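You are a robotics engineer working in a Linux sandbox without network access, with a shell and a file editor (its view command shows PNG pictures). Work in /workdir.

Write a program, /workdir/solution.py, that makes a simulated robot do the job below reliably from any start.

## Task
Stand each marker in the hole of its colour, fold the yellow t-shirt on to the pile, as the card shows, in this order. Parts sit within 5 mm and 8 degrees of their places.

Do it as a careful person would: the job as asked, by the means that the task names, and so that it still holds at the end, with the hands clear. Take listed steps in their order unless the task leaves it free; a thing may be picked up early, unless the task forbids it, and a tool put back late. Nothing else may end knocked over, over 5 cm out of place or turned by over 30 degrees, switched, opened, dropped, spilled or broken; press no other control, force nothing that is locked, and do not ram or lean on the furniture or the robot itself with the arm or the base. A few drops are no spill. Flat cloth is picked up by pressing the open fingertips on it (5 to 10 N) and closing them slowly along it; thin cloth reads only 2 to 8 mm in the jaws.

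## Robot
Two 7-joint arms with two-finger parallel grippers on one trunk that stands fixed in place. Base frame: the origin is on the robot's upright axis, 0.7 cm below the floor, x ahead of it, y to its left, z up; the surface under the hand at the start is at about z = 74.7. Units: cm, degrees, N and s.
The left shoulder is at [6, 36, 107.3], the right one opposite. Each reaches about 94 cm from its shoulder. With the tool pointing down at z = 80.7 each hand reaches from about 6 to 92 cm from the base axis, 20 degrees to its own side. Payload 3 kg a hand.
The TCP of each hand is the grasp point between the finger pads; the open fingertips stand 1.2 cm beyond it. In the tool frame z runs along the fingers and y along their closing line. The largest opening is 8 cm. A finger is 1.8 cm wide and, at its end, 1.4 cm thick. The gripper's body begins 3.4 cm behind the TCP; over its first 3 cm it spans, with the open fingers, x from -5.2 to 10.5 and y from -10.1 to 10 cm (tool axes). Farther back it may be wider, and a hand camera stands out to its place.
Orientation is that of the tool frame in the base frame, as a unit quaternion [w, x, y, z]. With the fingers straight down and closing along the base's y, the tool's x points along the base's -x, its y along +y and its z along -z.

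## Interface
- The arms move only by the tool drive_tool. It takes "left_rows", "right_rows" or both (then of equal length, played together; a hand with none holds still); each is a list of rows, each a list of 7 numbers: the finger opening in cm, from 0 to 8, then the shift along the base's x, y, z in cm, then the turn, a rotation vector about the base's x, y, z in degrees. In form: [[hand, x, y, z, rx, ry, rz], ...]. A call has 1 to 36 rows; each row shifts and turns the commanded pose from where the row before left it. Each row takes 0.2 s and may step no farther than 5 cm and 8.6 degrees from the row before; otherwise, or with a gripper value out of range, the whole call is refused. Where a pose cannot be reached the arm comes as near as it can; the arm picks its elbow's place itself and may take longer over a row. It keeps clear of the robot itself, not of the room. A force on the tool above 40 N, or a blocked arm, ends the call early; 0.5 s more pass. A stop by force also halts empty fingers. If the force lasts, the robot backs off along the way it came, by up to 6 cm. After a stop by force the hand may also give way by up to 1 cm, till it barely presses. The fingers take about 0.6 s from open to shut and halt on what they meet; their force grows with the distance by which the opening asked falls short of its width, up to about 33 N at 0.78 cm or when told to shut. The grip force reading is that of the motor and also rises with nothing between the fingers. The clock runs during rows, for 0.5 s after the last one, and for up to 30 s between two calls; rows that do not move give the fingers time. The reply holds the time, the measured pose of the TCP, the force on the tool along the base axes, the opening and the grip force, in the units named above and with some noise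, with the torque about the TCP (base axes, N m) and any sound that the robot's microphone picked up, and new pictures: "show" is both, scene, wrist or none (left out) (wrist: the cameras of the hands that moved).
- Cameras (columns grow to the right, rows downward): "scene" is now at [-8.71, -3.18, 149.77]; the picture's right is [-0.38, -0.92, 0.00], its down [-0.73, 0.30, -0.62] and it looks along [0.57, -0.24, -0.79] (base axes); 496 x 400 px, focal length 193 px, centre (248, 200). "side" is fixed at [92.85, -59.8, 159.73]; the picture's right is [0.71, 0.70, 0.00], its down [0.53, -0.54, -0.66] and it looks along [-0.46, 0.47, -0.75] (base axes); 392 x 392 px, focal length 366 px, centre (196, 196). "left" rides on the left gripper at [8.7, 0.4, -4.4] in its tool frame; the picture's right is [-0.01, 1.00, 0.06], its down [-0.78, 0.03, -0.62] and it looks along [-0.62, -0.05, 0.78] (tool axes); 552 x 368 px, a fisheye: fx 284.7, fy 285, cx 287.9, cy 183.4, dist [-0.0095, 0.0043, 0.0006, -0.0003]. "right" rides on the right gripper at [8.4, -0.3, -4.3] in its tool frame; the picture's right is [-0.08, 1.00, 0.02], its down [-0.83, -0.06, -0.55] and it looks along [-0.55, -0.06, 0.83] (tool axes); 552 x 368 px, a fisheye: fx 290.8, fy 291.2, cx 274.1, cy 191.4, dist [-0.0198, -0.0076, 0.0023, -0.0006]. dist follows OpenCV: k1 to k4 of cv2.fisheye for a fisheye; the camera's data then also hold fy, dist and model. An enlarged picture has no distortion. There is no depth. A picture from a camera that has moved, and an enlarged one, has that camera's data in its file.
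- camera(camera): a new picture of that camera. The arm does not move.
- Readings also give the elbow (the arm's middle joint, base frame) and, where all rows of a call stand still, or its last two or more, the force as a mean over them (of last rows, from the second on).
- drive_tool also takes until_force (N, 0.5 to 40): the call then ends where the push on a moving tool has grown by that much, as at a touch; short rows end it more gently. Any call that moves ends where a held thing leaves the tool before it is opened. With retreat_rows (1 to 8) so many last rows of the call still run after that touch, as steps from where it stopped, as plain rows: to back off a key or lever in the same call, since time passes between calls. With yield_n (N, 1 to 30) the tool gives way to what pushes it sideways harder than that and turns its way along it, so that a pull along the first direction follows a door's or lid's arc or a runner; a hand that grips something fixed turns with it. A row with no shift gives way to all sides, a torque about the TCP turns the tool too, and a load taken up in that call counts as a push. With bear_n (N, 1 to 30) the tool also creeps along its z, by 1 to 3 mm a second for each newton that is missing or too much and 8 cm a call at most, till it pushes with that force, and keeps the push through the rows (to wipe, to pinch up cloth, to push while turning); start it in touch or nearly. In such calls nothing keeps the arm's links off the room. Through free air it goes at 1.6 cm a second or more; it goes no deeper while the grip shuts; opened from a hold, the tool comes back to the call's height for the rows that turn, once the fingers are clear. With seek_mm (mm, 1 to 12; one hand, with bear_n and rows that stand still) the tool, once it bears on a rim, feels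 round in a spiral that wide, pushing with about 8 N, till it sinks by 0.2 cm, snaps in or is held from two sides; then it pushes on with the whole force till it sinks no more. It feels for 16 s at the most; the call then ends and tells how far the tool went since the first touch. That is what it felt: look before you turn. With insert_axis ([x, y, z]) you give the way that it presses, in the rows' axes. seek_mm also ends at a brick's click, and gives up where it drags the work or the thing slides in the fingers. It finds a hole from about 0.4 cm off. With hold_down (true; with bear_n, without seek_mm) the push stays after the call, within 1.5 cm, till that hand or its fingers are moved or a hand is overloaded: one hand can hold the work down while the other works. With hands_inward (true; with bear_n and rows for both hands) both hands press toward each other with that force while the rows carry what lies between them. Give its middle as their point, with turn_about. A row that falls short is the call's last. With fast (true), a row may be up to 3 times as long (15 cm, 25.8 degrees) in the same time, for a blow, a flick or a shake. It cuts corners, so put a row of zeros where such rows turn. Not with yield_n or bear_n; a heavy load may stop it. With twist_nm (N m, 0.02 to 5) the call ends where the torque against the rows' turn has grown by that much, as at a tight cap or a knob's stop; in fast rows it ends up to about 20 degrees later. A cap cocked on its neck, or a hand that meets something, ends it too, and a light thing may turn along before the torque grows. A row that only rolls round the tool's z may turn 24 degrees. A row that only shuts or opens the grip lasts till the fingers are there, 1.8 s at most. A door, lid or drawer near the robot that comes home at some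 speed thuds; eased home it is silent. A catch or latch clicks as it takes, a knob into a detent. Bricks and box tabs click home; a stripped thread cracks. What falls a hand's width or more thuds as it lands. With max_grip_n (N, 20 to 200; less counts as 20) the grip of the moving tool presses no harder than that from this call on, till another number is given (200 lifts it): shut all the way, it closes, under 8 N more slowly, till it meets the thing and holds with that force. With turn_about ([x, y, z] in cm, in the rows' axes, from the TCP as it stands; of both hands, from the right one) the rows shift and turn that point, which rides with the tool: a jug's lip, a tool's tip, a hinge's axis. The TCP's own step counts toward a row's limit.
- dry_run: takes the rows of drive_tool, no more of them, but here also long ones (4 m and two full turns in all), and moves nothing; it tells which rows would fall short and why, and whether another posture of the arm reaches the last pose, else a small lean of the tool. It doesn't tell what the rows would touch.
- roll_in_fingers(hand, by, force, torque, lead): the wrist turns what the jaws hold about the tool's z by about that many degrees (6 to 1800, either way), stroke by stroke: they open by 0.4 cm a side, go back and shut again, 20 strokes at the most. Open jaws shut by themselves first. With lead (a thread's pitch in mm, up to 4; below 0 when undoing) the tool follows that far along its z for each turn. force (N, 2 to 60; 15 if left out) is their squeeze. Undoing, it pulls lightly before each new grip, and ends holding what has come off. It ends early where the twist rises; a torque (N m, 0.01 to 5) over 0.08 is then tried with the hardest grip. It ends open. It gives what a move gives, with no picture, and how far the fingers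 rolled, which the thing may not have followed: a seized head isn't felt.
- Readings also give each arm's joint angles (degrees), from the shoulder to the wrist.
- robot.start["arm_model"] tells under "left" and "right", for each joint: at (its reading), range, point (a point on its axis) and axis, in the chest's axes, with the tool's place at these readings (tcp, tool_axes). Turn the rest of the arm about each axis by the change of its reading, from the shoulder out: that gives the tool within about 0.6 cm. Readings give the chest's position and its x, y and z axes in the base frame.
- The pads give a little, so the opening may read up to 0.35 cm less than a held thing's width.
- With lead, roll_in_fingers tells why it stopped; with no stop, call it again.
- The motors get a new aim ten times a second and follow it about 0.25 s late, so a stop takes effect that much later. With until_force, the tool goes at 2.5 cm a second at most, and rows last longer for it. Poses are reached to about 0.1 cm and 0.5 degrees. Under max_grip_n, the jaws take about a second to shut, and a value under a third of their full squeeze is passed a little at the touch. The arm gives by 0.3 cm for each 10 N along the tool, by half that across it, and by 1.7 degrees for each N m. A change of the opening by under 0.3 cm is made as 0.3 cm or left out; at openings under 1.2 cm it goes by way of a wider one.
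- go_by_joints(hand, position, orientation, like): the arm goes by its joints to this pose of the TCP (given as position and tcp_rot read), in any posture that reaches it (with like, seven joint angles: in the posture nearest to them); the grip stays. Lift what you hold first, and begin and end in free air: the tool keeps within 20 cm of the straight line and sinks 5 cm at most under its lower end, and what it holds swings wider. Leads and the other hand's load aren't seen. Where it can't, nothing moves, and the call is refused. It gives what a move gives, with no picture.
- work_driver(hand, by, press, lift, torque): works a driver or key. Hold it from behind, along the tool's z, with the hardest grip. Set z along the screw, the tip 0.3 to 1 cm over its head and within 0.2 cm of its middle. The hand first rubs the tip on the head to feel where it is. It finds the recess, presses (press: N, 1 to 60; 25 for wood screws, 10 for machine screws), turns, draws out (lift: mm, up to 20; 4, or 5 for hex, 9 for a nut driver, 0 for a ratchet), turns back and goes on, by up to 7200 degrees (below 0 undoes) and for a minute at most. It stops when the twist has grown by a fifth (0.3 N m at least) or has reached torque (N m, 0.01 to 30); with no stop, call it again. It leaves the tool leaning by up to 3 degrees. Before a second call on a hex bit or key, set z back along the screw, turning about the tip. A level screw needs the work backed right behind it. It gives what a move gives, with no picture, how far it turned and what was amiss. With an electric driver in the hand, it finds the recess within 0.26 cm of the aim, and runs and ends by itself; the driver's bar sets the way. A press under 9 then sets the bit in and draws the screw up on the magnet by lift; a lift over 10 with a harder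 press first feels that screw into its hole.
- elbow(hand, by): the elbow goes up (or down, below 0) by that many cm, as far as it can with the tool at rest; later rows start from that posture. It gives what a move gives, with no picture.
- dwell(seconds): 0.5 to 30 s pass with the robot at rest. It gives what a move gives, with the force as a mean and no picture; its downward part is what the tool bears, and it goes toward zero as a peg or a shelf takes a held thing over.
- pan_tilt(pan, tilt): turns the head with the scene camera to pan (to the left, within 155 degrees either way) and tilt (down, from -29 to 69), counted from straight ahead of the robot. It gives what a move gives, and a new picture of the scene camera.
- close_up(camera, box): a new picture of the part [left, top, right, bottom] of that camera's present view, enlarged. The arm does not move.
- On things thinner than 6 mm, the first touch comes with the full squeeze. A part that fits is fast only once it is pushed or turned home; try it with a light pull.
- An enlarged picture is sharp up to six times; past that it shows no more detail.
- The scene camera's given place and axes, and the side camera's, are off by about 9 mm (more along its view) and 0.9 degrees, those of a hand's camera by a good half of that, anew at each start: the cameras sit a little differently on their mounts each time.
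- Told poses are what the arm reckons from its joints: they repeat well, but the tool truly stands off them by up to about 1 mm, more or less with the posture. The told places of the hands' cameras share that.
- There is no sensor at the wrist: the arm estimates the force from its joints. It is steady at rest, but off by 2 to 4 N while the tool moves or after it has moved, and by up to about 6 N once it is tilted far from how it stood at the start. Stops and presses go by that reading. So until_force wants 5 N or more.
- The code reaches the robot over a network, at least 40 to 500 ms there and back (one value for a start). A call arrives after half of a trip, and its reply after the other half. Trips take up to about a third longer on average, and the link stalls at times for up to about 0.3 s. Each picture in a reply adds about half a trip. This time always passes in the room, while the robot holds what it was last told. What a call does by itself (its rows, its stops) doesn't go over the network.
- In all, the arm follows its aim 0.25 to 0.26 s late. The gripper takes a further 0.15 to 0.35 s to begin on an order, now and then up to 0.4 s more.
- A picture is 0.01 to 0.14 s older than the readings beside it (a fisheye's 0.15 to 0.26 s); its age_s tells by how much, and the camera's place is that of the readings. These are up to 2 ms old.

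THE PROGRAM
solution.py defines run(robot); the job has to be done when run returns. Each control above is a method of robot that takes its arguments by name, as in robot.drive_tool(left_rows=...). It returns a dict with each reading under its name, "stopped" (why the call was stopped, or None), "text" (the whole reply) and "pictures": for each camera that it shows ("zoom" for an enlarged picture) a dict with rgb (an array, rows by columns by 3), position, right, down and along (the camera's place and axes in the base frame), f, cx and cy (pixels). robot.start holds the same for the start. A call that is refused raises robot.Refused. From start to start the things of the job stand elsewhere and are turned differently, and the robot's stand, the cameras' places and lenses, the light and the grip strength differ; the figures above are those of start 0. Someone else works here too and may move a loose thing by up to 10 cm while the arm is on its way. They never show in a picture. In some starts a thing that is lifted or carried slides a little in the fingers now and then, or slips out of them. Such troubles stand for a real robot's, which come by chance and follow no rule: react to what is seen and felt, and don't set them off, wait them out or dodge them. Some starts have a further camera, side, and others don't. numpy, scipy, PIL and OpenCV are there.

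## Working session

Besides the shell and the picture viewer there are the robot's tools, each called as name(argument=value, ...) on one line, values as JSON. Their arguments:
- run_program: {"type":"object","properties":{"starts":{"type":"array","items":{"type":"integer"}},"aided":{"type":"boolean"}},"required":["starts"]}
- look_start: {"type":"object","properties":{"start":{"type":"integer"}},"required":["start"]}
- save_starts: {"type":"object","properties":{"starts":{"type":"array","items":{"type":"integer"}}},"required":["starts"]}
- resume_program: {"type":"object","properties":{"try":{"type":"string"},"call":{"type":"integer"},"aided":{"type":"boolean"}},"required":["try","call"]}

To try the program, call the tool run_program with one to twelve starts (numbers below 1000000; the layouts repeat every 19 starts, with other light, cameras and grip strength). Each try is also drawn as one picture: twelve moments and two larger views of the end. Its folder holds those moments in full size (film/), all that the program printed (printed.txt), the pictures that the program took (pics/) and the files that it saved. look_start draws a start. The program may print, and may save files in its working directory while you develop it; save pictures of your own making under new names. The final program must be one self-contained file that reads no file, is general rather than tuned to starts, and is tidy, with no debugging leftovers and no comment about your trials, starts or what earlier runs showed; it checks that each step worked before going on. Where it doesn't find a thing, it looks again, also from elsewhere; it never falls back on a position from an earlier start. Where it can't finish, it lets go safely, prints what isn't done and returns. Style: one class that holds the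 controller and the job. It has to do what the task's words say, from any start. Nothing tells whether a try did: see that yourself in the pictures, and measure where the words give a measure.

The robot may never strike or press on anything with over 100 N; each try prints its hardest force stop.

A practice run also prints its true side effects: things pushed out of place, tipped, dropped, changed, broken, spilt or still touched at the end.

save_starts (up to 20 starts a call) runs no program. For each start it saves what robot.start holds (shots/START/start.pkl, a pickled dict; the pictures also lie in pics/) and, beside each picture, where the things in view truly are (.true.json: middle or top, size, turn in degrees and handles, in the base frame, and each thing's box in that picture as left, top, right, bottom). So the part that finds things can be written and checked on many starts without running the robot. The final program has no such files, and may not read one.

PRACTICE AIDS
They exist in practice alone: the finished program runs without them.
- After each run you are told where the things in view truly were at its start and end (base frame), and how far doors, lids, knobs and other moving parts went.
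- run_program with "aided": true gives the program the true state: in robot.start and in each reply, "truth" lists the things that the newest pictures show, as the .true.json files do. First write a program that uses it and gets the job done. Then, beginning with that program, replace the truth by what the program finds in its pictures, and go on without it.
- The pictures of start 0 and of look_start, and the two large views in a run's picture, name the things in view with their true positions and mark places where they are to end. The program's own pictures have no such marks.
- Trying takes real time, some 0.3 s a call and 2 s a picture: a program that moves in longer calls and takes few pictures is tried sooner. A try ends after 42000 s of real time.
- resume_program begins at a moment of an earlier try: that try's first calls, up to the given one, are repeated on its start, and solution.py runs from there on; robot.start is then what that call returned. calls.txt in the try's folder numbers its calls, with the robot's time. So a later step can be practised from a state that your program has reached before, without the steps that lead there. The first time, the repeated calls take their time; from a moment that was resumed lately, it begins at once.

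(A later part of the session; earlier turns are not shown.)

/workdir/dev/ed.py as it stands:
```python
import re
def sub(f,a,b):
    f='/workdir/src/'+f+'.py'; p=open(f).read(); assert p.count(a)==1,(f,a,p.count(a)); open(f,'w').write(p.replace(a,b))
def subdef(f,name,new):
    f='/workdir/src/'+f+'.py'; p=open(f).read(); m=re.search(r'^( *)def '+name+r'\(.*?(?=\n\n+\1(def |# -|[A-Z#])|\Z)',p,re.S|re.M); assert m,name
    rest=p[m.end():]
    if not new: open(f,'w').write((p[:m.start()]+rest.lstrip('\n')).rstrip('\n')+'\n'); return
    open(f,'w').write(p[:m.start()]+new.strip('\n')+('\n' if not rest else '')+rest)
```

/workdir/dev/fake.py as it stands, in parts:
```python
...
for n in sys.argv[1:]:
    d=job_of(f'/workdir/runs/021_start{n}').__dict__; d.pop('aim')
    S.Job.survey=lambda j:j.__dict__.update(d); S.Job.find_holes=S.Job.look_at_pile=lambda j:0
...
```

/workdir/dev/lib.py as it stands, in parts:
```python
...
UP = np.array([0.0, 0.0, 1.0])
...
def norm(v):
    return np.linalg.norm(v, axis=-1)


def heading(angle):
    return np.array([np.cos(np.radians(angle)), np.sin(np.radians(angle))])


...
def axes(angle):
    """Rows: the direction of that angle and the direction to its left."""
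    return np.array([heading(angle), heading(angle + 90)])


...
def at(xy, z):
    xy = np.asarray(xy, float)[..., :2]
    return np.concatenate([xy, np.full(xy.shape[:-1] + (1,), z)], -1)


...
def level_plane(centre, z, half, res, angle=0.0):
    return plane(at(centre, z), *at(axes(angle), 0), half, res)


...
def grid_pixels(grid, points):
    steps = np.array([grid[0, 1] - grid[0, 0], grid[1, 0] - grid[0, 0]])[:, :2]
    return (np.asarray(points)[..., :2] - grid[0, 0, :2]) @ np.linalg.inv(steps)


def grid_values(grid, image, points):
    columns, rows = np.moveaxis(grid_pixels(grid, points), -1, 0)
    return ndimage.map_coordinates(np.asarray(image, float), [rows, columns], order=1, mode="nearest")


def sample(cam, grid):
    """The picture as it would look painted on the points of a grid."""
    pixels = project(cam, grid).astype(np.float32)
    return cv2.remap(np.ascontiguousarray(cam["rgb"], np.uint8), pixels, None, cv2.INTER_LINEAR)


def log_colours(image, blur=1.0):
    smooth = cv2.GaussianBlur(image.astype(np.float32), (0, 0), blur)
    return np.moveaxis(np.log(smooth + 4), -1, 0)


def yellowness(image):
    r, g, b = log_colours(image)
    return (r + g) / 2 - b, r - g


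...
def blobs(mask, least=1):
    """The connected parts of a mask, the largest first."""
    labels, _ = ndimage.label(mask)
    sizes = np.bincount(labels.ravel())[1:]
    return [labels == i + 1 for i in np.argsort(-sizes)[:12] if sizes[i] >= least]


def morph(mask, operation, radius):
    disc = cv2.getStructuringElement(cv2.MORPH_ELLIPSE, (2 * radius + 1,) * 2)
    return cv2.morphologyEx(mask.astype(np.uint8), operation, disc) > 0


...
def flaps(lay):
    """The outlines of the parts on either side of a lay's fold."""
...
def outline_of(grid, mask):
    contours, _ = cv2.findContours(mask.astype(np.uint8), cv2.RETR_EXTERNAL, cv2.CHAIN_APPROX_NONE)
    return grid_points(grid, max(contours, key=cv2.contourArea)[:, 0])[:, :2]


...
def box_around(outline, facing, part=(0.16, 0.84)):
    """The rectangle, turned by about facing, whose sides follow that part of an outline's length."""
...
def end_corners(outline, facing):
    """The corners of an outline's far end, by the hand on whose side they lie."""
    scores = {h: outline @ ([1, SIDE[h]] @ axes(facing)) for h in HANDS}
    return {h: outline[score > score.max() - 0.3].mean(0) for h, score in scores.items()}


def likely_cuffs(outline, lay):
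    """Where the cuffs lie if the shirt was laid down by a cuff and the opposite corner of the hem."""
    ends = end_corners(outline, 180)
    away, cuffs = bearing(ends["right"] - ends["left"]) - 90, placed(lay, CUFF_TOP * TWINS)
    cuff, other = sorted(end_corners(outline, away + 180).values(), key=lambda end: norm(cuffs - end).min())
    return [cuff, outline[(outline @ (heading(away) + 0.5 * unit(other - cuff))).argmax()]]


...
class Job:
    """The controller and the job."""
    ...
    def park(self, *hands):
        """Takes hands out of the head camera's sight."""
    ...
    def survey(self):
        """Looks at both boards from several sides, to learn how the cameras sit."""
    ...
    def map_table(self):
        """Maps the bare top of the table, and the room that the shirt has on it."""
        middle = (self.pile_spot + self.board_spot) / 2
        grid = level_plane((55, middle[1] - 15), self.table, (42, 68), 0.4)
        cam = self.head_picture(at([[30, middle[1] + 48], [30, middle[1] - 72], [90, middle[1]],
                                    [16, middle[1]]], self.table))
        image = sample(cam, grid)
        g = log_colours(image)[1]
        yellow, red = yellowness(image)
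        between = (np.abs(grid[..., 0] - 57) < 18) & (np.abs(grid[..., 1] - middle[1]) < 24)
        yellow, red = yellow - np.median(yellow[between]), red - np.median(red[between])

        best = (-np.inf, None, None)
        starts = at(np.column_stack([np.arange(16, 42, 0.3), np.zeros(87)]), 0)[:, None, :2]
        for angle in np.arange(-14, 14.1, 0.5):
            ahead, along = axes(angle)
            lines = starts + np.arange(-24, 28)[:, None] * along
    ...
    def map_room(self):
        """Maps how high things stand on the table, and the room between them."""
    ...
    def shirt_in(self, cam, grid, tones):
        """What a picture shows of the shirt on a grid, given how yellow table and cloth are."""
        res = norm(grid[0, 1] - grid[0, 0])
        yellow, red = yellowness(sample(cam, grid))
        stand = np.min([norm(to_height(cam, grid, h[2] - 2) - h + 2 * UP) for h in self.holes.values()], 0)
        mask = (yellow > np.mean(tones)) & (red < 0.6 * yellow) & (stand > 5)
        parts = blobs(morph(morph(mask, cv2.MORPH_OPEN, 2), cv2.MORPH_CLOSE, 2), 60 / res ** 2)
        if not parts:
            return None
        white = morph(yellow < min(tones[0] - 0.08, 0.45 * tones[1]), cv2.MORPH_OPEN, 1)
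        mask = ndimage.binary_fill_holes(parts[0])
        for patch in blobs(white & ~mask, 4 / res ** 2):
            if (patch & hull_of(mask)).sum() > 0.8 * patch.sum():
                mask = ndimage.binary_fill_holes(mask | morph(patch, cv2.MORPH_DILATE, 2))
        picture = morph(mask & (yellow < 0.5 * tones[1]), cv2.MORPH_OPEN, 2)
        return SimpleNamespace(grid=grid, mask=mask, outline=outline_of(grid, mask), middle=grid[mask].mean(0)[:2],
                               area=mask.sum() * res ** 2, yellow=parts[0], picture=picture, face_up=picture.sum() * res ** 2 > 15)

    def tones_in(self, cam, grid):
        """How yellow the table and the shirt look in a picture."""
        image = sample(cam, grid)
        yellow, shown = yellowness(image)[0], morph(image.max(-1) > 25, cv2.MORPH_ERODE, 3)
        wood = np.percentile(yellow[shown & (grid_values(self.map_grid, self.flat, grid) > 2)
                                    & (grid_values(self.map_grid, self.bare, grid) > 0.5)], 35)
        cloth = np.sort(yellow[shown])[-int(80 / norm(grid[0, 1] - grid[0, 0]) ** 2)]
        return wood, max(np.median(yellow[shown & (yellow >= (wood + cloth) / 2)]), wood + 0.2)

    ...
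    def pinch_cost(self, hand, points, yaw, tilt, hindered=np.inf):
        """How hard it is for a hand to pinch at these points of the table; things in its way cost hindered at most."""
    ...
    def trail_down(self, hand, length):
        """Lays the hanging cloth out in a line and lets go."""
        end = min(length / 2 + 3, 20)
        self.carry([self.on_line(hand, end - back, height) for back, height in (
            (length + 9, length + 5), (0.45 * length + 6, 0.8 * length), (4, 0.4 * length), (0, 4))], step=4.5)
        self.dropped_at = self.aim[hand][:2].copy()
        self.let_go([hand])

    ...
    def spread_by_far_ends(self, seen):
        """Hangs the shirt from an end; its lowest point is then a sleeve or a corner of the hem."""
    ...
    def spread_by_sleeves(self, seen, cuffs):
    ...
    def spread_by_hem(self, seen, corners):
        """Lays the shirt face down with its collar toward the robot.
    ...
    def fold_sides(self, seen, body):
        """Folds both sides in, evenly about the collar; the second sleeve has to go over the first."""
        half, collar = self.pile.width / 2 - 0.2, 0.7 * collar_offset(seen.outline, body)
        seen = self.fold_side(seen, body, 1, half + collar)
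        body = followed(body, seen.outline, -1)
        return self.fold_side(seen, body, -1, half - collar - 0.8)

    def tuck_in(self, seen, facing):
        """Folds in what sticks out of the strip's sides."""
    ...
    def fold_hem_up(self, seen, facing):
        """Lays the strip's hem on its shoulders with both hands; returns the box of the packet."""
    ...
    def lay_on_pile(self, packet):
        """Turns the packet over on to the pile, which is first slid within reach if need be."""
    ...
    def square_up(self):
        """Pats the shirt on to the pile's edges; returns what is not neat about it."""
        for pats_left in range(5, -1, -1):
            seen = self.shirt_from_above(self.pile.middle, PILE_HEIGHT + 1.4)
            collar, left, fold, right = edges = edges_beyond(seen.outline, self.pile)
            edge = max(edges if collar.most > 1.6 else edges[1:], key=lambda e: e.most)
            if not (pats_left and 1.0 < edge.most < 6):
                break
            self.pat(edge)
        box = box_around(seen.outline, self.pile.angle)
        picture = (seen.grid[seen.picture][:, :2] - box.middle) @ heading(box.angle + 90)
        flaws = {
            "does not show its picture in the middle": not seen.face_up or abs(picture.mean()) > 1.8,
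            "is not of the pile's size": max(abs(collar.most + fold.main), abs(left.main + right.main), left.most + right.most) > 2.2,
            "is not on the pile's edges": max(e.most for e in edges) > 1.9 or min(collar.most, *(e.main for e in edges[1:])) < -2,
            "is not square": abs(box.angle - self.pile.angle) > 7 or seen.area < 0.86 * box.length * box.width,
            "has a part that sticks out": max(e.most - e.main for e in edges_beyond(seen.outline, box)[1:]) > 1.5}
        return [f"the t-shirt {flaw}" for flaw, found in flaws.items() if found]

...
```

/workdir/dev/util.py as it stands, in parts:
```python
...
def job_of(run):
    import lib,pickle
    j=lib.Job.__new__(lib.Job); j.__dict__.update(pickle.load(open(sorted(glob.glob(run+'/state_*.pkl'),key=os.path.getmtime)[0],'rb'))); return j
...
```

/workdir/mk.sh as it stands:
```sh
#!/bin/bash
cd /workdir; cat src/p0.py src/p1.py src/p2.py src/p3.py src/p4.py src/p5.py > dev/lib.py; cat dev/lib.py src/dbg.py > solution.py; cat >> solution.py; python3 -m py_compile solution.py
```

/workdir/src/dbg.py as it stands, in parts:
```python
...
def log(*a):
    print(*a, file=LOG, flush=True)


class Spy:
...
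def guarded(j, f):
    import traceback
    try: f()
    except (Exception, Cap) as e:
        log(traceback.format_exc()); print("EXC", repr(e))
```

View /workdir/tmp/a.png

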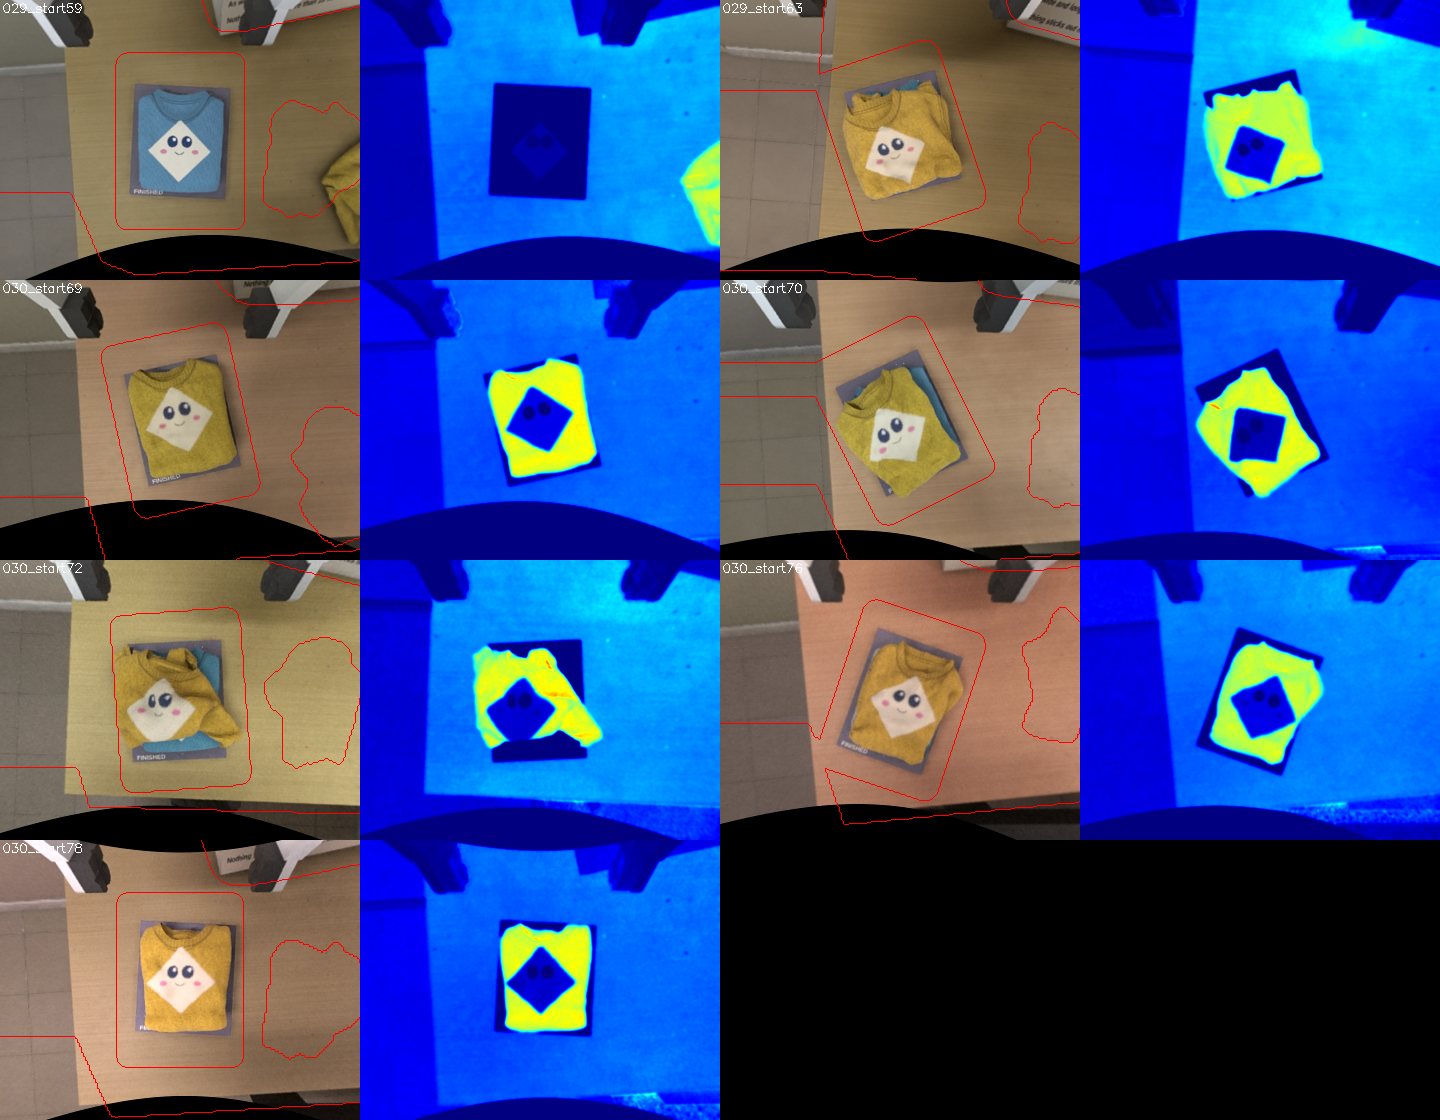

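```bash
cd /workdir/dev; python3 - <<'EOF'
from ed import *
sub('p4','''        wood = np.percentile(yellow[shown & (grid_values(self.map_grid, self.flat, grid) > 2)
                                    & (grid_values(self.map_grid, self.bare, grid) > 0.5)], 35)''','''        bare = grid_values(self.map_grid, self.bare & (self.flat > 2), grid) > 0.5
        wood = np.percentile(yellow[shown & bare & (norm(grid[..., :2] - self.middle) < 38)], 35)''')
sub('p4','''        white = morph(yellow < min(tones[0] - 0.08, 0.45 * tones[1]), cv2.MORPH_OPEN, 1)
        mask = ndimage.binary_fill_holes(parts[0])''','''        cloth = max(parts, key=lambda part: (yellow[part] - np.mean(tones)).sum())
        white = morph(yellow < min(tones[0] - 0.08, 0.45 * tones[1]), cv2.MORPH_OPEN, 1)
        mask = ndimage.binary_fill_holes(cloth)''')
sub('p4','yellow=parts[0], picture','yellow=cloth, picture')
EOF
../mk.sh </dev/null; python3 t30.py
cat > rehearse.py <<'EOF'
class Air(Dbg):
    def seen_of(j,polys):
        g=level_plane(polys[0].mean(0),j.table,(38,38),.2); m=np.zeros(g.shape[:2],np.uint8)
        for p in polys: cv2.fillPoly(m,[grid_pixels(g,p).round().astype(np.int32)],1)
        m=m>0; j.s=SimpleNamespace(grid=g,mask=m,outline=outline_of(g,m),middle=g[m].mean(0)[:2],area=m.sum()*.04,face_up=False,picture=m); return j.s
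    def look_at_shirt(j,*a): return j.s
    shirt_from_above=look_at_shirt
    def shirt_in(j,cam,g,t):
        m=norm(g[...,:2]-j.pile.middle)<9; return SimpleNamespace(mask=m)
    def tones_in(j,*a): return 0
    def from_above(j,c): return dict(position=at(c,120),right=np.array([0,-1.,0]),down=np.array([-1.,0,0]),along=-UP,f=200,cx=200,cy=200,rgb=np.random.default_rng(0).integers(0,255,(400,400,3)))
    def holds(j,h): return True
    def look_at_hanging(j,h):
        j.k=getattr(j,'k',0)+1; return SimpleNamespace(face_up=j.k==1,by_hem=j.k<3,length=44)
    def pinch(j,g):
        r=Job.pinch(j,g)
        if not r: print('  no pinch',sys._getframe(1).f_code.co_name,{h:round(float(j.pinch_cost(h,p,*p[3:5])),1) for h,p in g.items()})
        return r
    def lay_out(j,end,trail,length,facing):
        log('lay',end,trail); j.seen_of(flaps(np.array([*(end+19.2*heading(trail)),trail,1,0,99.]))); j.facing=facing
        guarded(j,lambda:Job.lay_out(j,end,trail,length,facing)); j.park()
def run(robot):
    j=Air(Spy(robot)); j.survey(); j.map_room(); j.park()
    R=np.array([[1,1],[1,-1],[-1,-1],[-1,1.]])
    s=j.seen_of([j.middle+R*15]); guarded(j,lambda:j.spread_by_hem(s,end_corners(s.outline,0))); j.park()
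    b=box_around(j.s.outline,j.facing,(.52,.92)); print(j.facing)
    guarded(j,lambda:j.fold_sides(j.s,b)); j.park()
    guarded(j,lambda:j.tuck_in(j.s,b.angle)); j.park()
    guarded(j,lambda:j.fold_hem_up(j.seen_of([b.middle+R*[21,8.5]@axes(b.angle)]),b.angle)); j.park()
    s=j.seen_of([b.middle+(R*[11,9]-[12,0])@axes(b.angle)])
    guarded(j,lambda:j.lay_on_pile(box_around(s.outline,b.angle))); j.park()
    j.seen_of([j.pile.middle+(R*[11,9]+2)@axes(j.pile.angle+5)]); guarded(j,j.square_up); guarded(j,j.clear_pile)
    guarded(j,lambda:j.spread_by_far_ends(s)); guarded(j,lambda:j.trail_down('left',35))
    s=j.seen_of(flaps(np.array([*j.middle,30,1,40,5.]))[:1]); guarded(j,lambda:j.spread_by_sleeves(s,likely_cuffs(s.outline,np.array([*j.middle,30,1,40,5.]))))
EOF
sed -i "s#d=job_of(f'/workdir/runs/021_start{n}').__dict__#d=job_of(sorted(r for r in glob.glob('/workdir/runs/0[23]*_start*') if int(r.split('start')[1])%19==int(n) and glob.glob(r+'/state_*'))[-1]).__dict__#" fake.py
../mk.sh < rehearse.py; time python3 fake.py 1 6 16 17 15 12
```

```text
029_start59 most [-11.5 -37.4   9.7  26.6] main [-16.3 -39.6   4.9  26.6] ang 8.5 fill 0.87 out [1.9 1.7 2.8 1.5] true [ -9.7 -41.2  14.   46.5] [] ['does not show its picture in the middle', "is not of the pile's size", "is not on the pile's edges", 'is not square', 'has a part that sticks out']
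029_start63 most [ 0.2  1.1 -1.2  1.7] main [-1.5  0.7 -1.7  0.8] ang -5.0 fill 0.90 out [1.3 0.5 0.6 0.7] true [-0.9  0.2 -1.6  0.4] [270] ['does not show its picture in the middle', "is not of the pile's size"]
030_start69 most [ 1.1 -0.3 -0.2  0.8] main [ 0.9 -0.7 -0.7  0.3] ang 1.0 fill 0.95 out [0.2 0.3 0.4 0.6] true [-0.8 -1.5 -1.2  0.6] [] []
030_start70 most [-1.1  2.5  2.6 -1.7] main [-2.1  1.6  1.5 -2.8] ang 9.0 fill 0.92 out [0.7 0.5 0.3 0.5] true [-1.8  2.9  2.2 -2. ] [180] ["is not on the pile's edges", 'is not square']
030_start72 most [ 0.2  3.5 -1.5  2.3] main [-3.3  2.2 -5.2 -6. ] ang 10.5 fill 0.74 out [4.2 2.2 5.4 7.9] true [-0.4  4.5 -2.8  2.2] [90] ['does not show its picture in the middle', "is not of the pile's size", "is not on the pile's edges", 'is not square', 'has a part that sticks out']
030_start76 most [-0.  -1.2  0.2  2. ] main [-0.6 -1.6 -0.2 -0.2] ang -8.5 fill 0.92 out [0.8 0.6 0.7 1.5] true [ 0.3 -1.7 -1.  -1.4] [270] ["is not on the pile's edges", 'is not square', 'has a part that sticks out']
030_start78 most [ 0.1 -1.2 -0.9  1. ] main [-0.9 -2.1 -1.1  0.4] ang -0.5 fill 0.98 out [1.1 0.9 0.2 0.6] true [-0.3 -2.2 -1.7  0.5] [270] ["is not on the pile's edges"]
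45
  no pinch fold_side {'left': 66.0, 'right': 0.0}
  no pinch fold_side {'left': 66.0, 'right': 0.0}
  no pinch fold_side {'left': 66.0, 'right': 0.0}
EXC RuntimeError('a side of the t-shirt could not be pinched')
ok 1
20
  no pinch spread_by_far_ends {'left': 60.9}
  no pinch spread_by_far_ends {'left': 66.0}
ok 6
30
  no pinch spread_by_far_ends {'left': 66.0}
  no pinch spread_by_far_ends {'left': 66.0}
ok 16
20
  no pinch spread_by_far_ends {'left': 66.0}
  no pinch spread_by_far_ends {'left': 66.0}
ok 17
20
  no pinch fold_side {'left': 66.0, 'right': 0.0}
  no pinch fold_side {'left': 66.0, 'right': 0.0}
  no pinch fold_side {'left': 66.0, 'right': 0.0}
EXC RuntimeError('a side of the t-shirt could not be pinched')
ok 15
20
ok 12
real	0m32.916s
user	0m32.354s
sys	0m0.202s
```

```bash
cd /workdir/dev; python3 - <<'EOF'
from ed import *
sub('p5','''max(abs(collar.most + fold.main), abs(left.main + right.main), left.most + right.most) > 2.2''','''max(abs(collar.most + fold.most), abs(left.most + right.most)) > 2.1''')
sub('p5','''max(e.most for e in edges) > 1.9 or min(collar.most, *(e.main for e in edges[1:])) < -2,''','''max(abs(e.most) for e in edges) > 1.9,''')
sub('p4','''        yellow, red = yellowness(sample(cam, grid))
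        stand =''','''        image = sample(cam, grid)
        (yellow, red), bright = yellowness(image), log_colours(image)[1]
        stand =''')
sub('p4','''        white = morph(yellow < min(tones[0] - 0.08, 0.45 * tones[1]), cv2.MORPH_OPEN, 1)
        mask = ndimage.binary_fill_holes(cloth)
        for patch in blobs(white & ~mask, 4 / res ** 2):''','''        white = (yellow < min(tones[0] - 0.08, 0.45 * tones[1])) & (bright > np.median(bright[cloth]) - 0.2)
        mask = ndimage.binary_fill_holes(cloth)
        for patch in blobs(morph(white, cv2.MORPH_OPEN, 1) & ~mask, 4 / res ** 2):''')
EOF
../mk.sh < rehearse.py; python3 t30.py | cut -c1-250;  python3 fake.py 1; grep -n "^lay\|^pinch\|^box\|^pile" ../tmp/log.txt | head -20; python3 -c "
from util import *
j=job_of('../runs/030_start77'); print(j.pile,j.middle)"
```

```text
029_start59 most [-11.5 -37.4   9.7  26.6] main [-16.3 -39.6   4.9  26.6] ang 8.5 fill 0.87 out [1.9 1.7 2.8 1.5] true [ -9.7 -41.2  14.   46.5] [] ['does not show its picture in the middle', "is not of the pile's size", "is not on the pile's edges",
029_start63 most [ 0.2  1.1 -1.2  1.7] main [-1.5  0.7 -1.7  0.8] ang -5.0 fill 0.90 out [1.3 0.5 0.6 0.7] true [-0.9  0.2 -1.6  0.4] [270] ['does not show its picture in the middle', "is not of the pile's size"]
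030_start69 most [ 0.5 -0.3 -0.2  0.8] main [-0.5 -0.7 -0.7  0.3] ang 1.0 fill 0.93 out [1.1 0.3 0.4 0.6] true [-0.8 -1.5 -1.2  0.6] [] []
030_start70 most [-1.1  2.5  2.6 -1.7] main [-2.1  1.6  1.5 -2.8] ang 9.0 fill 0.92 out [0.7 0.5 0.3 0.5] true [-1.8  2.9  2.2 -2. ] [180] ["is not on the pile's edges", 'is not square']
030_start72 most [ 0.2  3.5 -0.5  2.3] main [-1.6  3.2 -0.7 -1.5] ang 5.5 fill 0.89 out [2.3 0.7 0.6 3.7] true [-0.4  4.5 -2.8  2.2] [90] ["is not of the pile's size", "is not on the pile's edges", 'has a part that sticks out']
030_start76 most [-0.  -1.2  0.2  2. ] main [-0.6 -1.6 -0.2 -0.2] ang -8.5 fill 0.92 out [0.8 0.6 0.7 1.5] true [ 0.3 -1.7 -1.  -1.4] [270] ["is not on the pile's edges", 'is not square', 'has a part that sticks out']
030_start78 most [ 0.1 -1.2 -0.9  1. ] main [-0.9 -2.1 -1.1  0.4] ang -0.5 fill 0.98 out [1.1 0.9 0.2 0.6] true [-0.3 -2.2 -1.7  0.5] [270] []
45
  no pinch fold_side {'left': 66.0, 'right': 0.0}
  no pinch fold_side {'left': 66.0, 'right': 0.0}
  no pinch fold_side {'left': 66.0, 'right': 0.0}
EXC RuntimeError('a side of the t-shirt could not be pinched')
ok 1
7:lay [47.   -1.84] -90
17:lay [58.59 -0.25] 225
21:box [ 45.08 -13.76] [45.   42.28 30.55]
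35:box [ 45.08 -13.76] [45.   42.28 30.83]
42:box [ 45.08 -13.76] [45.   42.28 30.83]
49:box [ 45.08 -13.76] [45.   42.28 30.83]
56:box [ 45.08 -13.76] [45.   41.86 16.97]
63:box [ 45.08 -13.76] [45.   41.86 16.97]
64:box [ 36.6  -22.25] [45.   22.06 18.1 ]
65:pile namespace(middle=array([46.51, 18.1 ]), angle=29.74488067626953, length=22.0434513092041, width=18.381948471069336, rims={-1: np.float64(13.5), 1: np.float64(13.299999999999999)}) middle [ 51.   -17.84]
66:box [ 36.6  -22.25] [45.   22.06 18.1 ]
85:box [47.01 20.89] [34.24 22.26 17.97]
132:lay [ 29.06 -19.15] 5
namespace(middle=array([46.50639725, 18.10372925]), angle=29.74488067626953, length=22.0434513092041, width=18.381948471069336, rims={-1: np.float64(13.5), 1: np.float64(13.299999999999999)}) [ 51.         -17.84490486]
```

```bash
cd /workdir/dev; cat t6.py; diff <(sed -n '/def best_place/,/return best/p' ../src_030/p4.py) <(sed -n '/def best_place/,/return best/p' ../src/p4.py); grep -h "folding_place" -A6 ../src_030/p4.py | head -9;  sed -n '/^def crowding/,/^$/p' ../src_030/p1.py; time python3 t6.py
```

```text
from util import *; from lib import *; import lib,re,pickle,time
np.set_printoptions(precision=1,suppress=True,linewidth=200)
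ims=[];L=[]
R=np.array([[1,1],[1,-1],[-1,-1],[-1,1.]])
def seen_of(j,polys):
    g=level_plane(j.middle,j.table,(38,38),.2); m=np.zeros(g.shape[:2],np.uint8)
    for p in polys: cv2.fillPoly(m,[grid_pixels(g,p).round().astype(np.int32)],1)
    m=m>0; return SimpleNamespace(grid=g,mask=m,outline=outline_of(g,m),middle=g[m].mean(0)[:2],area=m.sum()*.04,face_up=False)
if not os.path.exists('layouts.pkl'):
    J={}
    for r in sorted(glob.glob('/workdir/runs/02[1-59]_*'))[::-1]:
        s=int(r.split('start')[1])%19; n=0
        if s in J: continue
        try:
            j=offline(r); j.find_holes()
            for l in open(r+'/log.txt'):
                if l[0]=='#': n=int(l.split()[0][1:])
                if l.startswith('pile '): break
            j.table=[float(re.findall(r'r\[[^]]*, ([0-9.]*)\]',k)[0]) for k in open(r+'/log.txt') if 'drive_tool feel_table' in k][-1]-1.2
            j.pile=j.pile_in(remounted(load(pics(r)[n]),j.mount['left']),j.pile_spot); j.pile_spot=j.pile.middle
            J[s]={k:v for k,v in j.__dict__.items() if k not in('robot','views') and not callable(v)}
        except Exception as e: print(r,repr(e))
    pickle.dump(J,open('layouts.pkl','wb'))
for n,d in sorted(pickle.load(open('layouts.pkl','rb')).items()):
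    j=Job.__new__(Job); j.__dict__.update(d); j.map_room(); g=j.map_grid; im=sample(remounted(j.head,j.mount['scene']),g); im[...,0]=np.maximum(im[...,0],np.clip(j.heights*40,0,255)); j.misses=0
    e,f=j.folding_place(); lay=np.array([*(e-20*heading(f)),f+180,1,0,99]); draw_lay(im,g,lay,(0,0,255)); print(n,e,f,end=' ')
    def pinch(gr):
        for h,p in gr.items():
            l=(p[:2]-lay[:2])@axes(f).T
            print(f"{h[0]}({l[1]:.0f})y{near(p[3]-f,0,180):.0f}t{p[4]:.0f}c{j.pinch_cost(h,p[:2],p[3],p[4])-abs(p[4])/8:.0f}",end=' ')
            for q in grid_pixels(g,p[:3]+HAND_SHAPE@tool_axes(p[3:6]).T).round().astype(int): im[q[1]%im.shape[0],q[0]]=(0,255,0) if h=='left' else (0,255,255)
        print('|',end=''); raise StopIteration
    j.pinch=pinch
    def T(f):
        try: f()
        except StopIteration: pass
    s=seen_of(j,[placed(lay,SHIRT)]); b=box_around(s.outline,f,(.52,.92))
    for side in (1,-1): T(lambda:j.fold_side(s,b,side,9))
    T(lambda:j.fold_hem_up(seen_of(j,[b.middle+R*[21,8.5]@axes(b.angle)]),b.angle))
    s=seen_of(j,[b.middle+(R*[11,9]-[10.5,0])@axes(b.angle)]); j.look_at_shirt=lambda *a:s; T(lambda:j.take_packet(b.angle)); print(j.handy_pile_place(box_around(s.outline,b.angle))-j.pile.middle)
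    ims.append(im[:,:270]); L.append(n)
sheet(ims,7,labels=L)
21,22c21,22
<                                     + abs(turn) / 30 for turn, tilt in leeway], 0)
<                     cost += crowding(hand, origins + own, origins + other) ** 2 / 4
---
>                                     + abs(turn) / 8 for turn, tilt in leeway], 0)
>                     cost += crowding(hand, origins + own, origins + other, 1 if lean else 0) ** 2 / 4
    def folding_place(self):
        """Where to lay the hem, and which way it points: aslant, so that both hands reach a side or an end."""
        cloth = np.vstack([SHIRT, (SHIRT + np.roll(SHIRT, 1, 0)) / 2, box_points((-14, 14), (-8, 8), 9)])
        cloth = cloth * [-1, 0.96] - [20, 0]
        ends = [[(along, half), (along, -half)] for along, half in ((0, 6.5), (-20, 8), (-36, 6.8))]
        sides = [[(-1.3, 14.8 * side), (-28, 21.5 * side)] for side in (1, -1)]
        return self.best_place(cloth, ends + sides, range(20, 71, 5))
--
        end, facing = self.folding_place()
def crowding(hand, own, other):
    """By how much the other hand stands too close beside this hand's forearm."""
    out = unit(own - shoulder(hand)[:2])
    behind = ((own - other) * out).sum(-1)
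    beside = SIDE[hand] * ((own - other) * out[..., ::-1] * [-1, 1]).sum(-1)
    return (behind > 0) * excess(8 + 0.25 * behind, beside)

0 [55.5  8.7] 60 l(15)y0t0c0 r(20)y0t0c0 |l(-15)y0t12c0 r(-20)y0t0c0 |l(7)y-90t-13c0 r(-7)y-90t-13c0 |Traceback (most recent call last):
  File "/workdir/dev/t6.py", line 40, in <module>
    s=seen_of(j,[b.middle+(R*[11,9]-[10.5,0])@axes(b.angle)]); j.look_at_shirt=lambda *a:s; T(lambda:j.take_packet(b.angle)); print(j.handy_pile_place(box_around(s.outline,b.angle))-j.pile.middle)
                                                                                            ~^^^^^^^^^^^^^^^^^^^^^^^^^^^^^^^
  File "/workdir/dev/t6.py", line 35, in T
    try: f()
         ~^^
  File "/workdir/dev/t6.py", line 40, in <lambda>
    s=seen_of(j,[b.middle+(R*[11,9]-[10.5,0])@axes(b.angle)]); j.look_at_shirt=lambda *a:s; T(lambda:j.take_packet(b.angle)); print(j.handy_pile_place(box_around(s.outline,b.angle))-j.pile.middle)
                                                                                                     ~~~~~~~~~~~~~^^^^^^^^^
  File "/workdir/dev/lib.py", line 1703, in take_packet
    packet = box_around(self.shirt_from_above(packet.middle, 1.5).outline, packet.angle)
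                                              ^^^^^^^^^^^^^
AttributeError: 'numpy.float64' object has no attribute 'middle'

real	0m2.747s
user	0m2.800s
sys	0m0.104s
```

View /workdir/tmp/a.png

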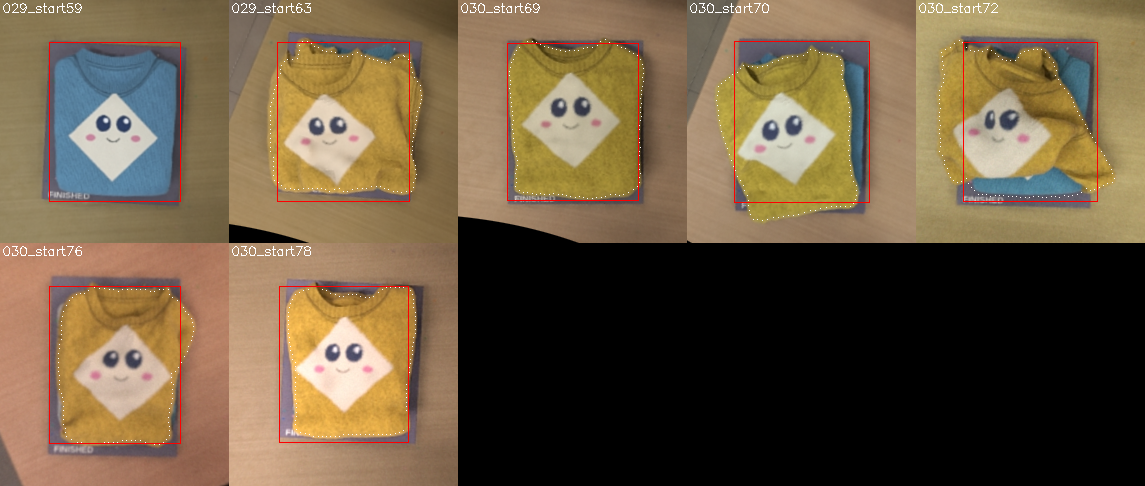

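```bash
cd /workdir/dev; python3 - <<'EOF'
from ed import *
sub('p4','yellowness(image), log_colours(image)[1]','yellowness(image), log_colours(image)[0]')
sub('p4','np.median(bright[cloth]) - 0.2)','np.median(bright[cloth]) - 0.3)')
EOF
sed -i 's/j.look_at_shirt=lambda \*a:s; T(lambda:j.take_packet(b.angle))/j.shirt_from_above=lambda *a:s; T(lambda:j.take_packet(b))/' t6.py; ../mk.sh </dev/null; time python3 t6.py
```

```text
0 [55.5  8.7] 60 l(15)y0t0c0 r(20)y0t0c0 |l(-15)y0t12c0 r(-20)y0t0c0 |l(7)y-90t-13c0 r(-7)y-90t-13c0 |l(7)y-90t-13c0 r(-7)y-90t-13c0 |[0. 0.]
1 [61.1 -5.2] 20 l(15)y0t0c0 r(22)y0t0c0 |l(-15)y-20t24c0 r(-22)y0t0c0 |l(7)y-90t-13c0 r(-7)y-90t-13c0 |l(7)y-90t-13c0 r(-7)y-90t-13c0 |[0. 0.]
2 [61.1  8.9] 25 l(15)y0t0c0 r(22)y0t0c0 |l(-15)y0t0c0 r(-22)y0t0c0 |l(7)y-90t-13c0 r(-7)y-90t-13c0 |l(7)y-90t-13c0 r(-7)y-90t-13c0 |[0. 0.]
3 [59.3 11.5] 55 l(15)y0t0c0 r(19)y0t0c0 |l(-15)y0t0c0 r(-20)y-20t0c0 |l(7)y-90t-3c0 r(-7)y-90t-23c0 |l(7)y-90t-13c0 r(-7)y-90t-13c0 |[0. 0.]
4 [55.3 14.3] 65 l(15)y0t0c0 r(20)y0t0c0 |l(-15)y-20t12c0 r(-22)y0t0c0 |l(7)y-90t-13c0 r(-7)y-90t-13c0 |l(7)y-90t-13c0 r(-7)y-90t-13c0 |[0. 0.]
5 [59.2 18.6] 35 l(15)y0t0c0 r(22)y0t0c0 |l(-15)y0t0c0 r(-22)y0t0c0 |l(7)y-90t-13c0 r(-7)y-90t-13c0 |l(7)y-90t-13c0 r(-7)y-90t-13c0 |[ -8.4 -18.4]
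6 [68.7 12.9] 25 l(15)y0t0c0 r(21)y0t0c0 |l(-15)y0t12c0 r(-22)y0t0c0 |l(7)y-90t-8c0 r(-7)y-90t-18c1 |l(7)y-90t-13c0 r(-7)y-90t-13c0 |[-12.3 -21.3]
7 [59.8 18.3] 40 l(14)y0t0c0 r(22)y0t0c0 |l(-15)y0t0c0 r(-22)y0t0c0 |l(7)y-90t-23c0 r(-7)y-90t-3c0 |l(7)y90t-13c0 r(-7)y90t-13c0 |[-3.6 -3.9]
8 [60.3  8.4] 50 l(15)y0t0c0 r(21)y0t0c0 |l(-14)y0t0c0 r(-22)y0t0c0 |l(7)y-90t-3c0 r(-7)y-90t-23c0 |l(7)y-90t-13c0 r(-7)y-90t-13c0 |[0. 0.]
9 [60.9 10.3] 65 l(15)y0t0c0 r(19)y0t0c0 |l(-15)y-20t12c0 r(-22)y0t0c0 |l(7)y-90t-18c0 r(-7)y-90t-8c0 |l(7)y-90t-13c0 r(-7)y-90t-13c0 |[0. 0.]
10 [53.5 13.2] 65 l(15)y0t0c0 r(20)y0t0c0 |l(-15)y0t0c0 r(-21)y20t0c0 |l(7)y-90t-13c0 r(-7)y-90t-13c0 |l(7)y-90t-13c0 r(-7)y-90t-13c0 |[-4.6 -4.8]
11 [52.9  4.5] 65 l(15)y0t0c0 r(19)y0t12c0 |l(-15)y-20t12c0 r(-22)y0t0c0 |l(7)y-90t-13c0 r(-7)y-90t-13c0 |l(7)y-90t-13c0 r(-7)y-90t-13c0 |[0. 0.]
12 [69.3 -3.6] 20 l(15)y0t0c0 r(22)y0t0c0 |l(-15)y-40t24c3 r(-23)y0t0c0 |l(7)y-90t-3c0 r(-7)y-90t-23c0 |l(7)y-90t-13c0 r(-7)y-90t-13c0 |[0. 0.]
13 [54.7 17.1] 65 l(15)y0t0c0 r(21)y0t0c0 |l(-15)y0t0c0 r(-22)y0t0c0 |l(7)y-90t-18c0 r(-7)y-90t-8c0 |l(7)y-90t-13c0 r(-7)y-90t-13c0 |[-5.5 -4.8]
14 [58.1 12. ] 50 l(15)y0t0c0 r(21)y0t0c0 |l(-14)y0t0c0 r(-21)y0t0c0 |l(7)y-90t-3c0 r(-7)y-90t-23c0 |l(7)y-90t-13c0 r(-7)y-90t-13c0 |[0. 0.]
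15 [64.1  1. ] 55 l(15)y0t0c0 r(19)y0t0c0 |l(-15)y-40t24c2 r(-21)y-20t0c0 |l(7)y-90t-3c0 r(-7)y-90t-23c0 |l(7)y-90t-13c0 r(-7)y-90t-13c0 |[0. 0.]
16 [65.3 18.6] 30 l(14)y-0t0c0 r(22)y-0t0c0 |l(-15)y-0t0c0 r(-22)y-0t0c0 |l(7)y90t-8c0 r(-7)y90t-18c4 |l(7)y90t-13c0 r(-7)y90t-13c0 |[ -9.4 -10.6]
17 [69.1 12.5] 20 l(15)y0t0c0 r(22)y0t0c0 |l(-15)y0t0c0 r(-22)y0t0c0 |l(7)y-90t-3c0 r(-7)y-90t-23c0 |l(7)y-90t-13c0 r(-7)y-90t-13c0 |[ -2.6 -15.5]
18 [61.6 16.2] 40 l(14)y0t0c0 r(21)y0t0c0 |l(-15)y0t0c0 r(-21)y0t0c0 |l(7)y-90t-18c0 r(-7)y-90t-8c0 |l(7)y90t-13c0 r(-7)y90t-13c0 |[-2.6 -1.9]
real	0m37.838s
user	0m37.269s
sys	0m0.155s
```

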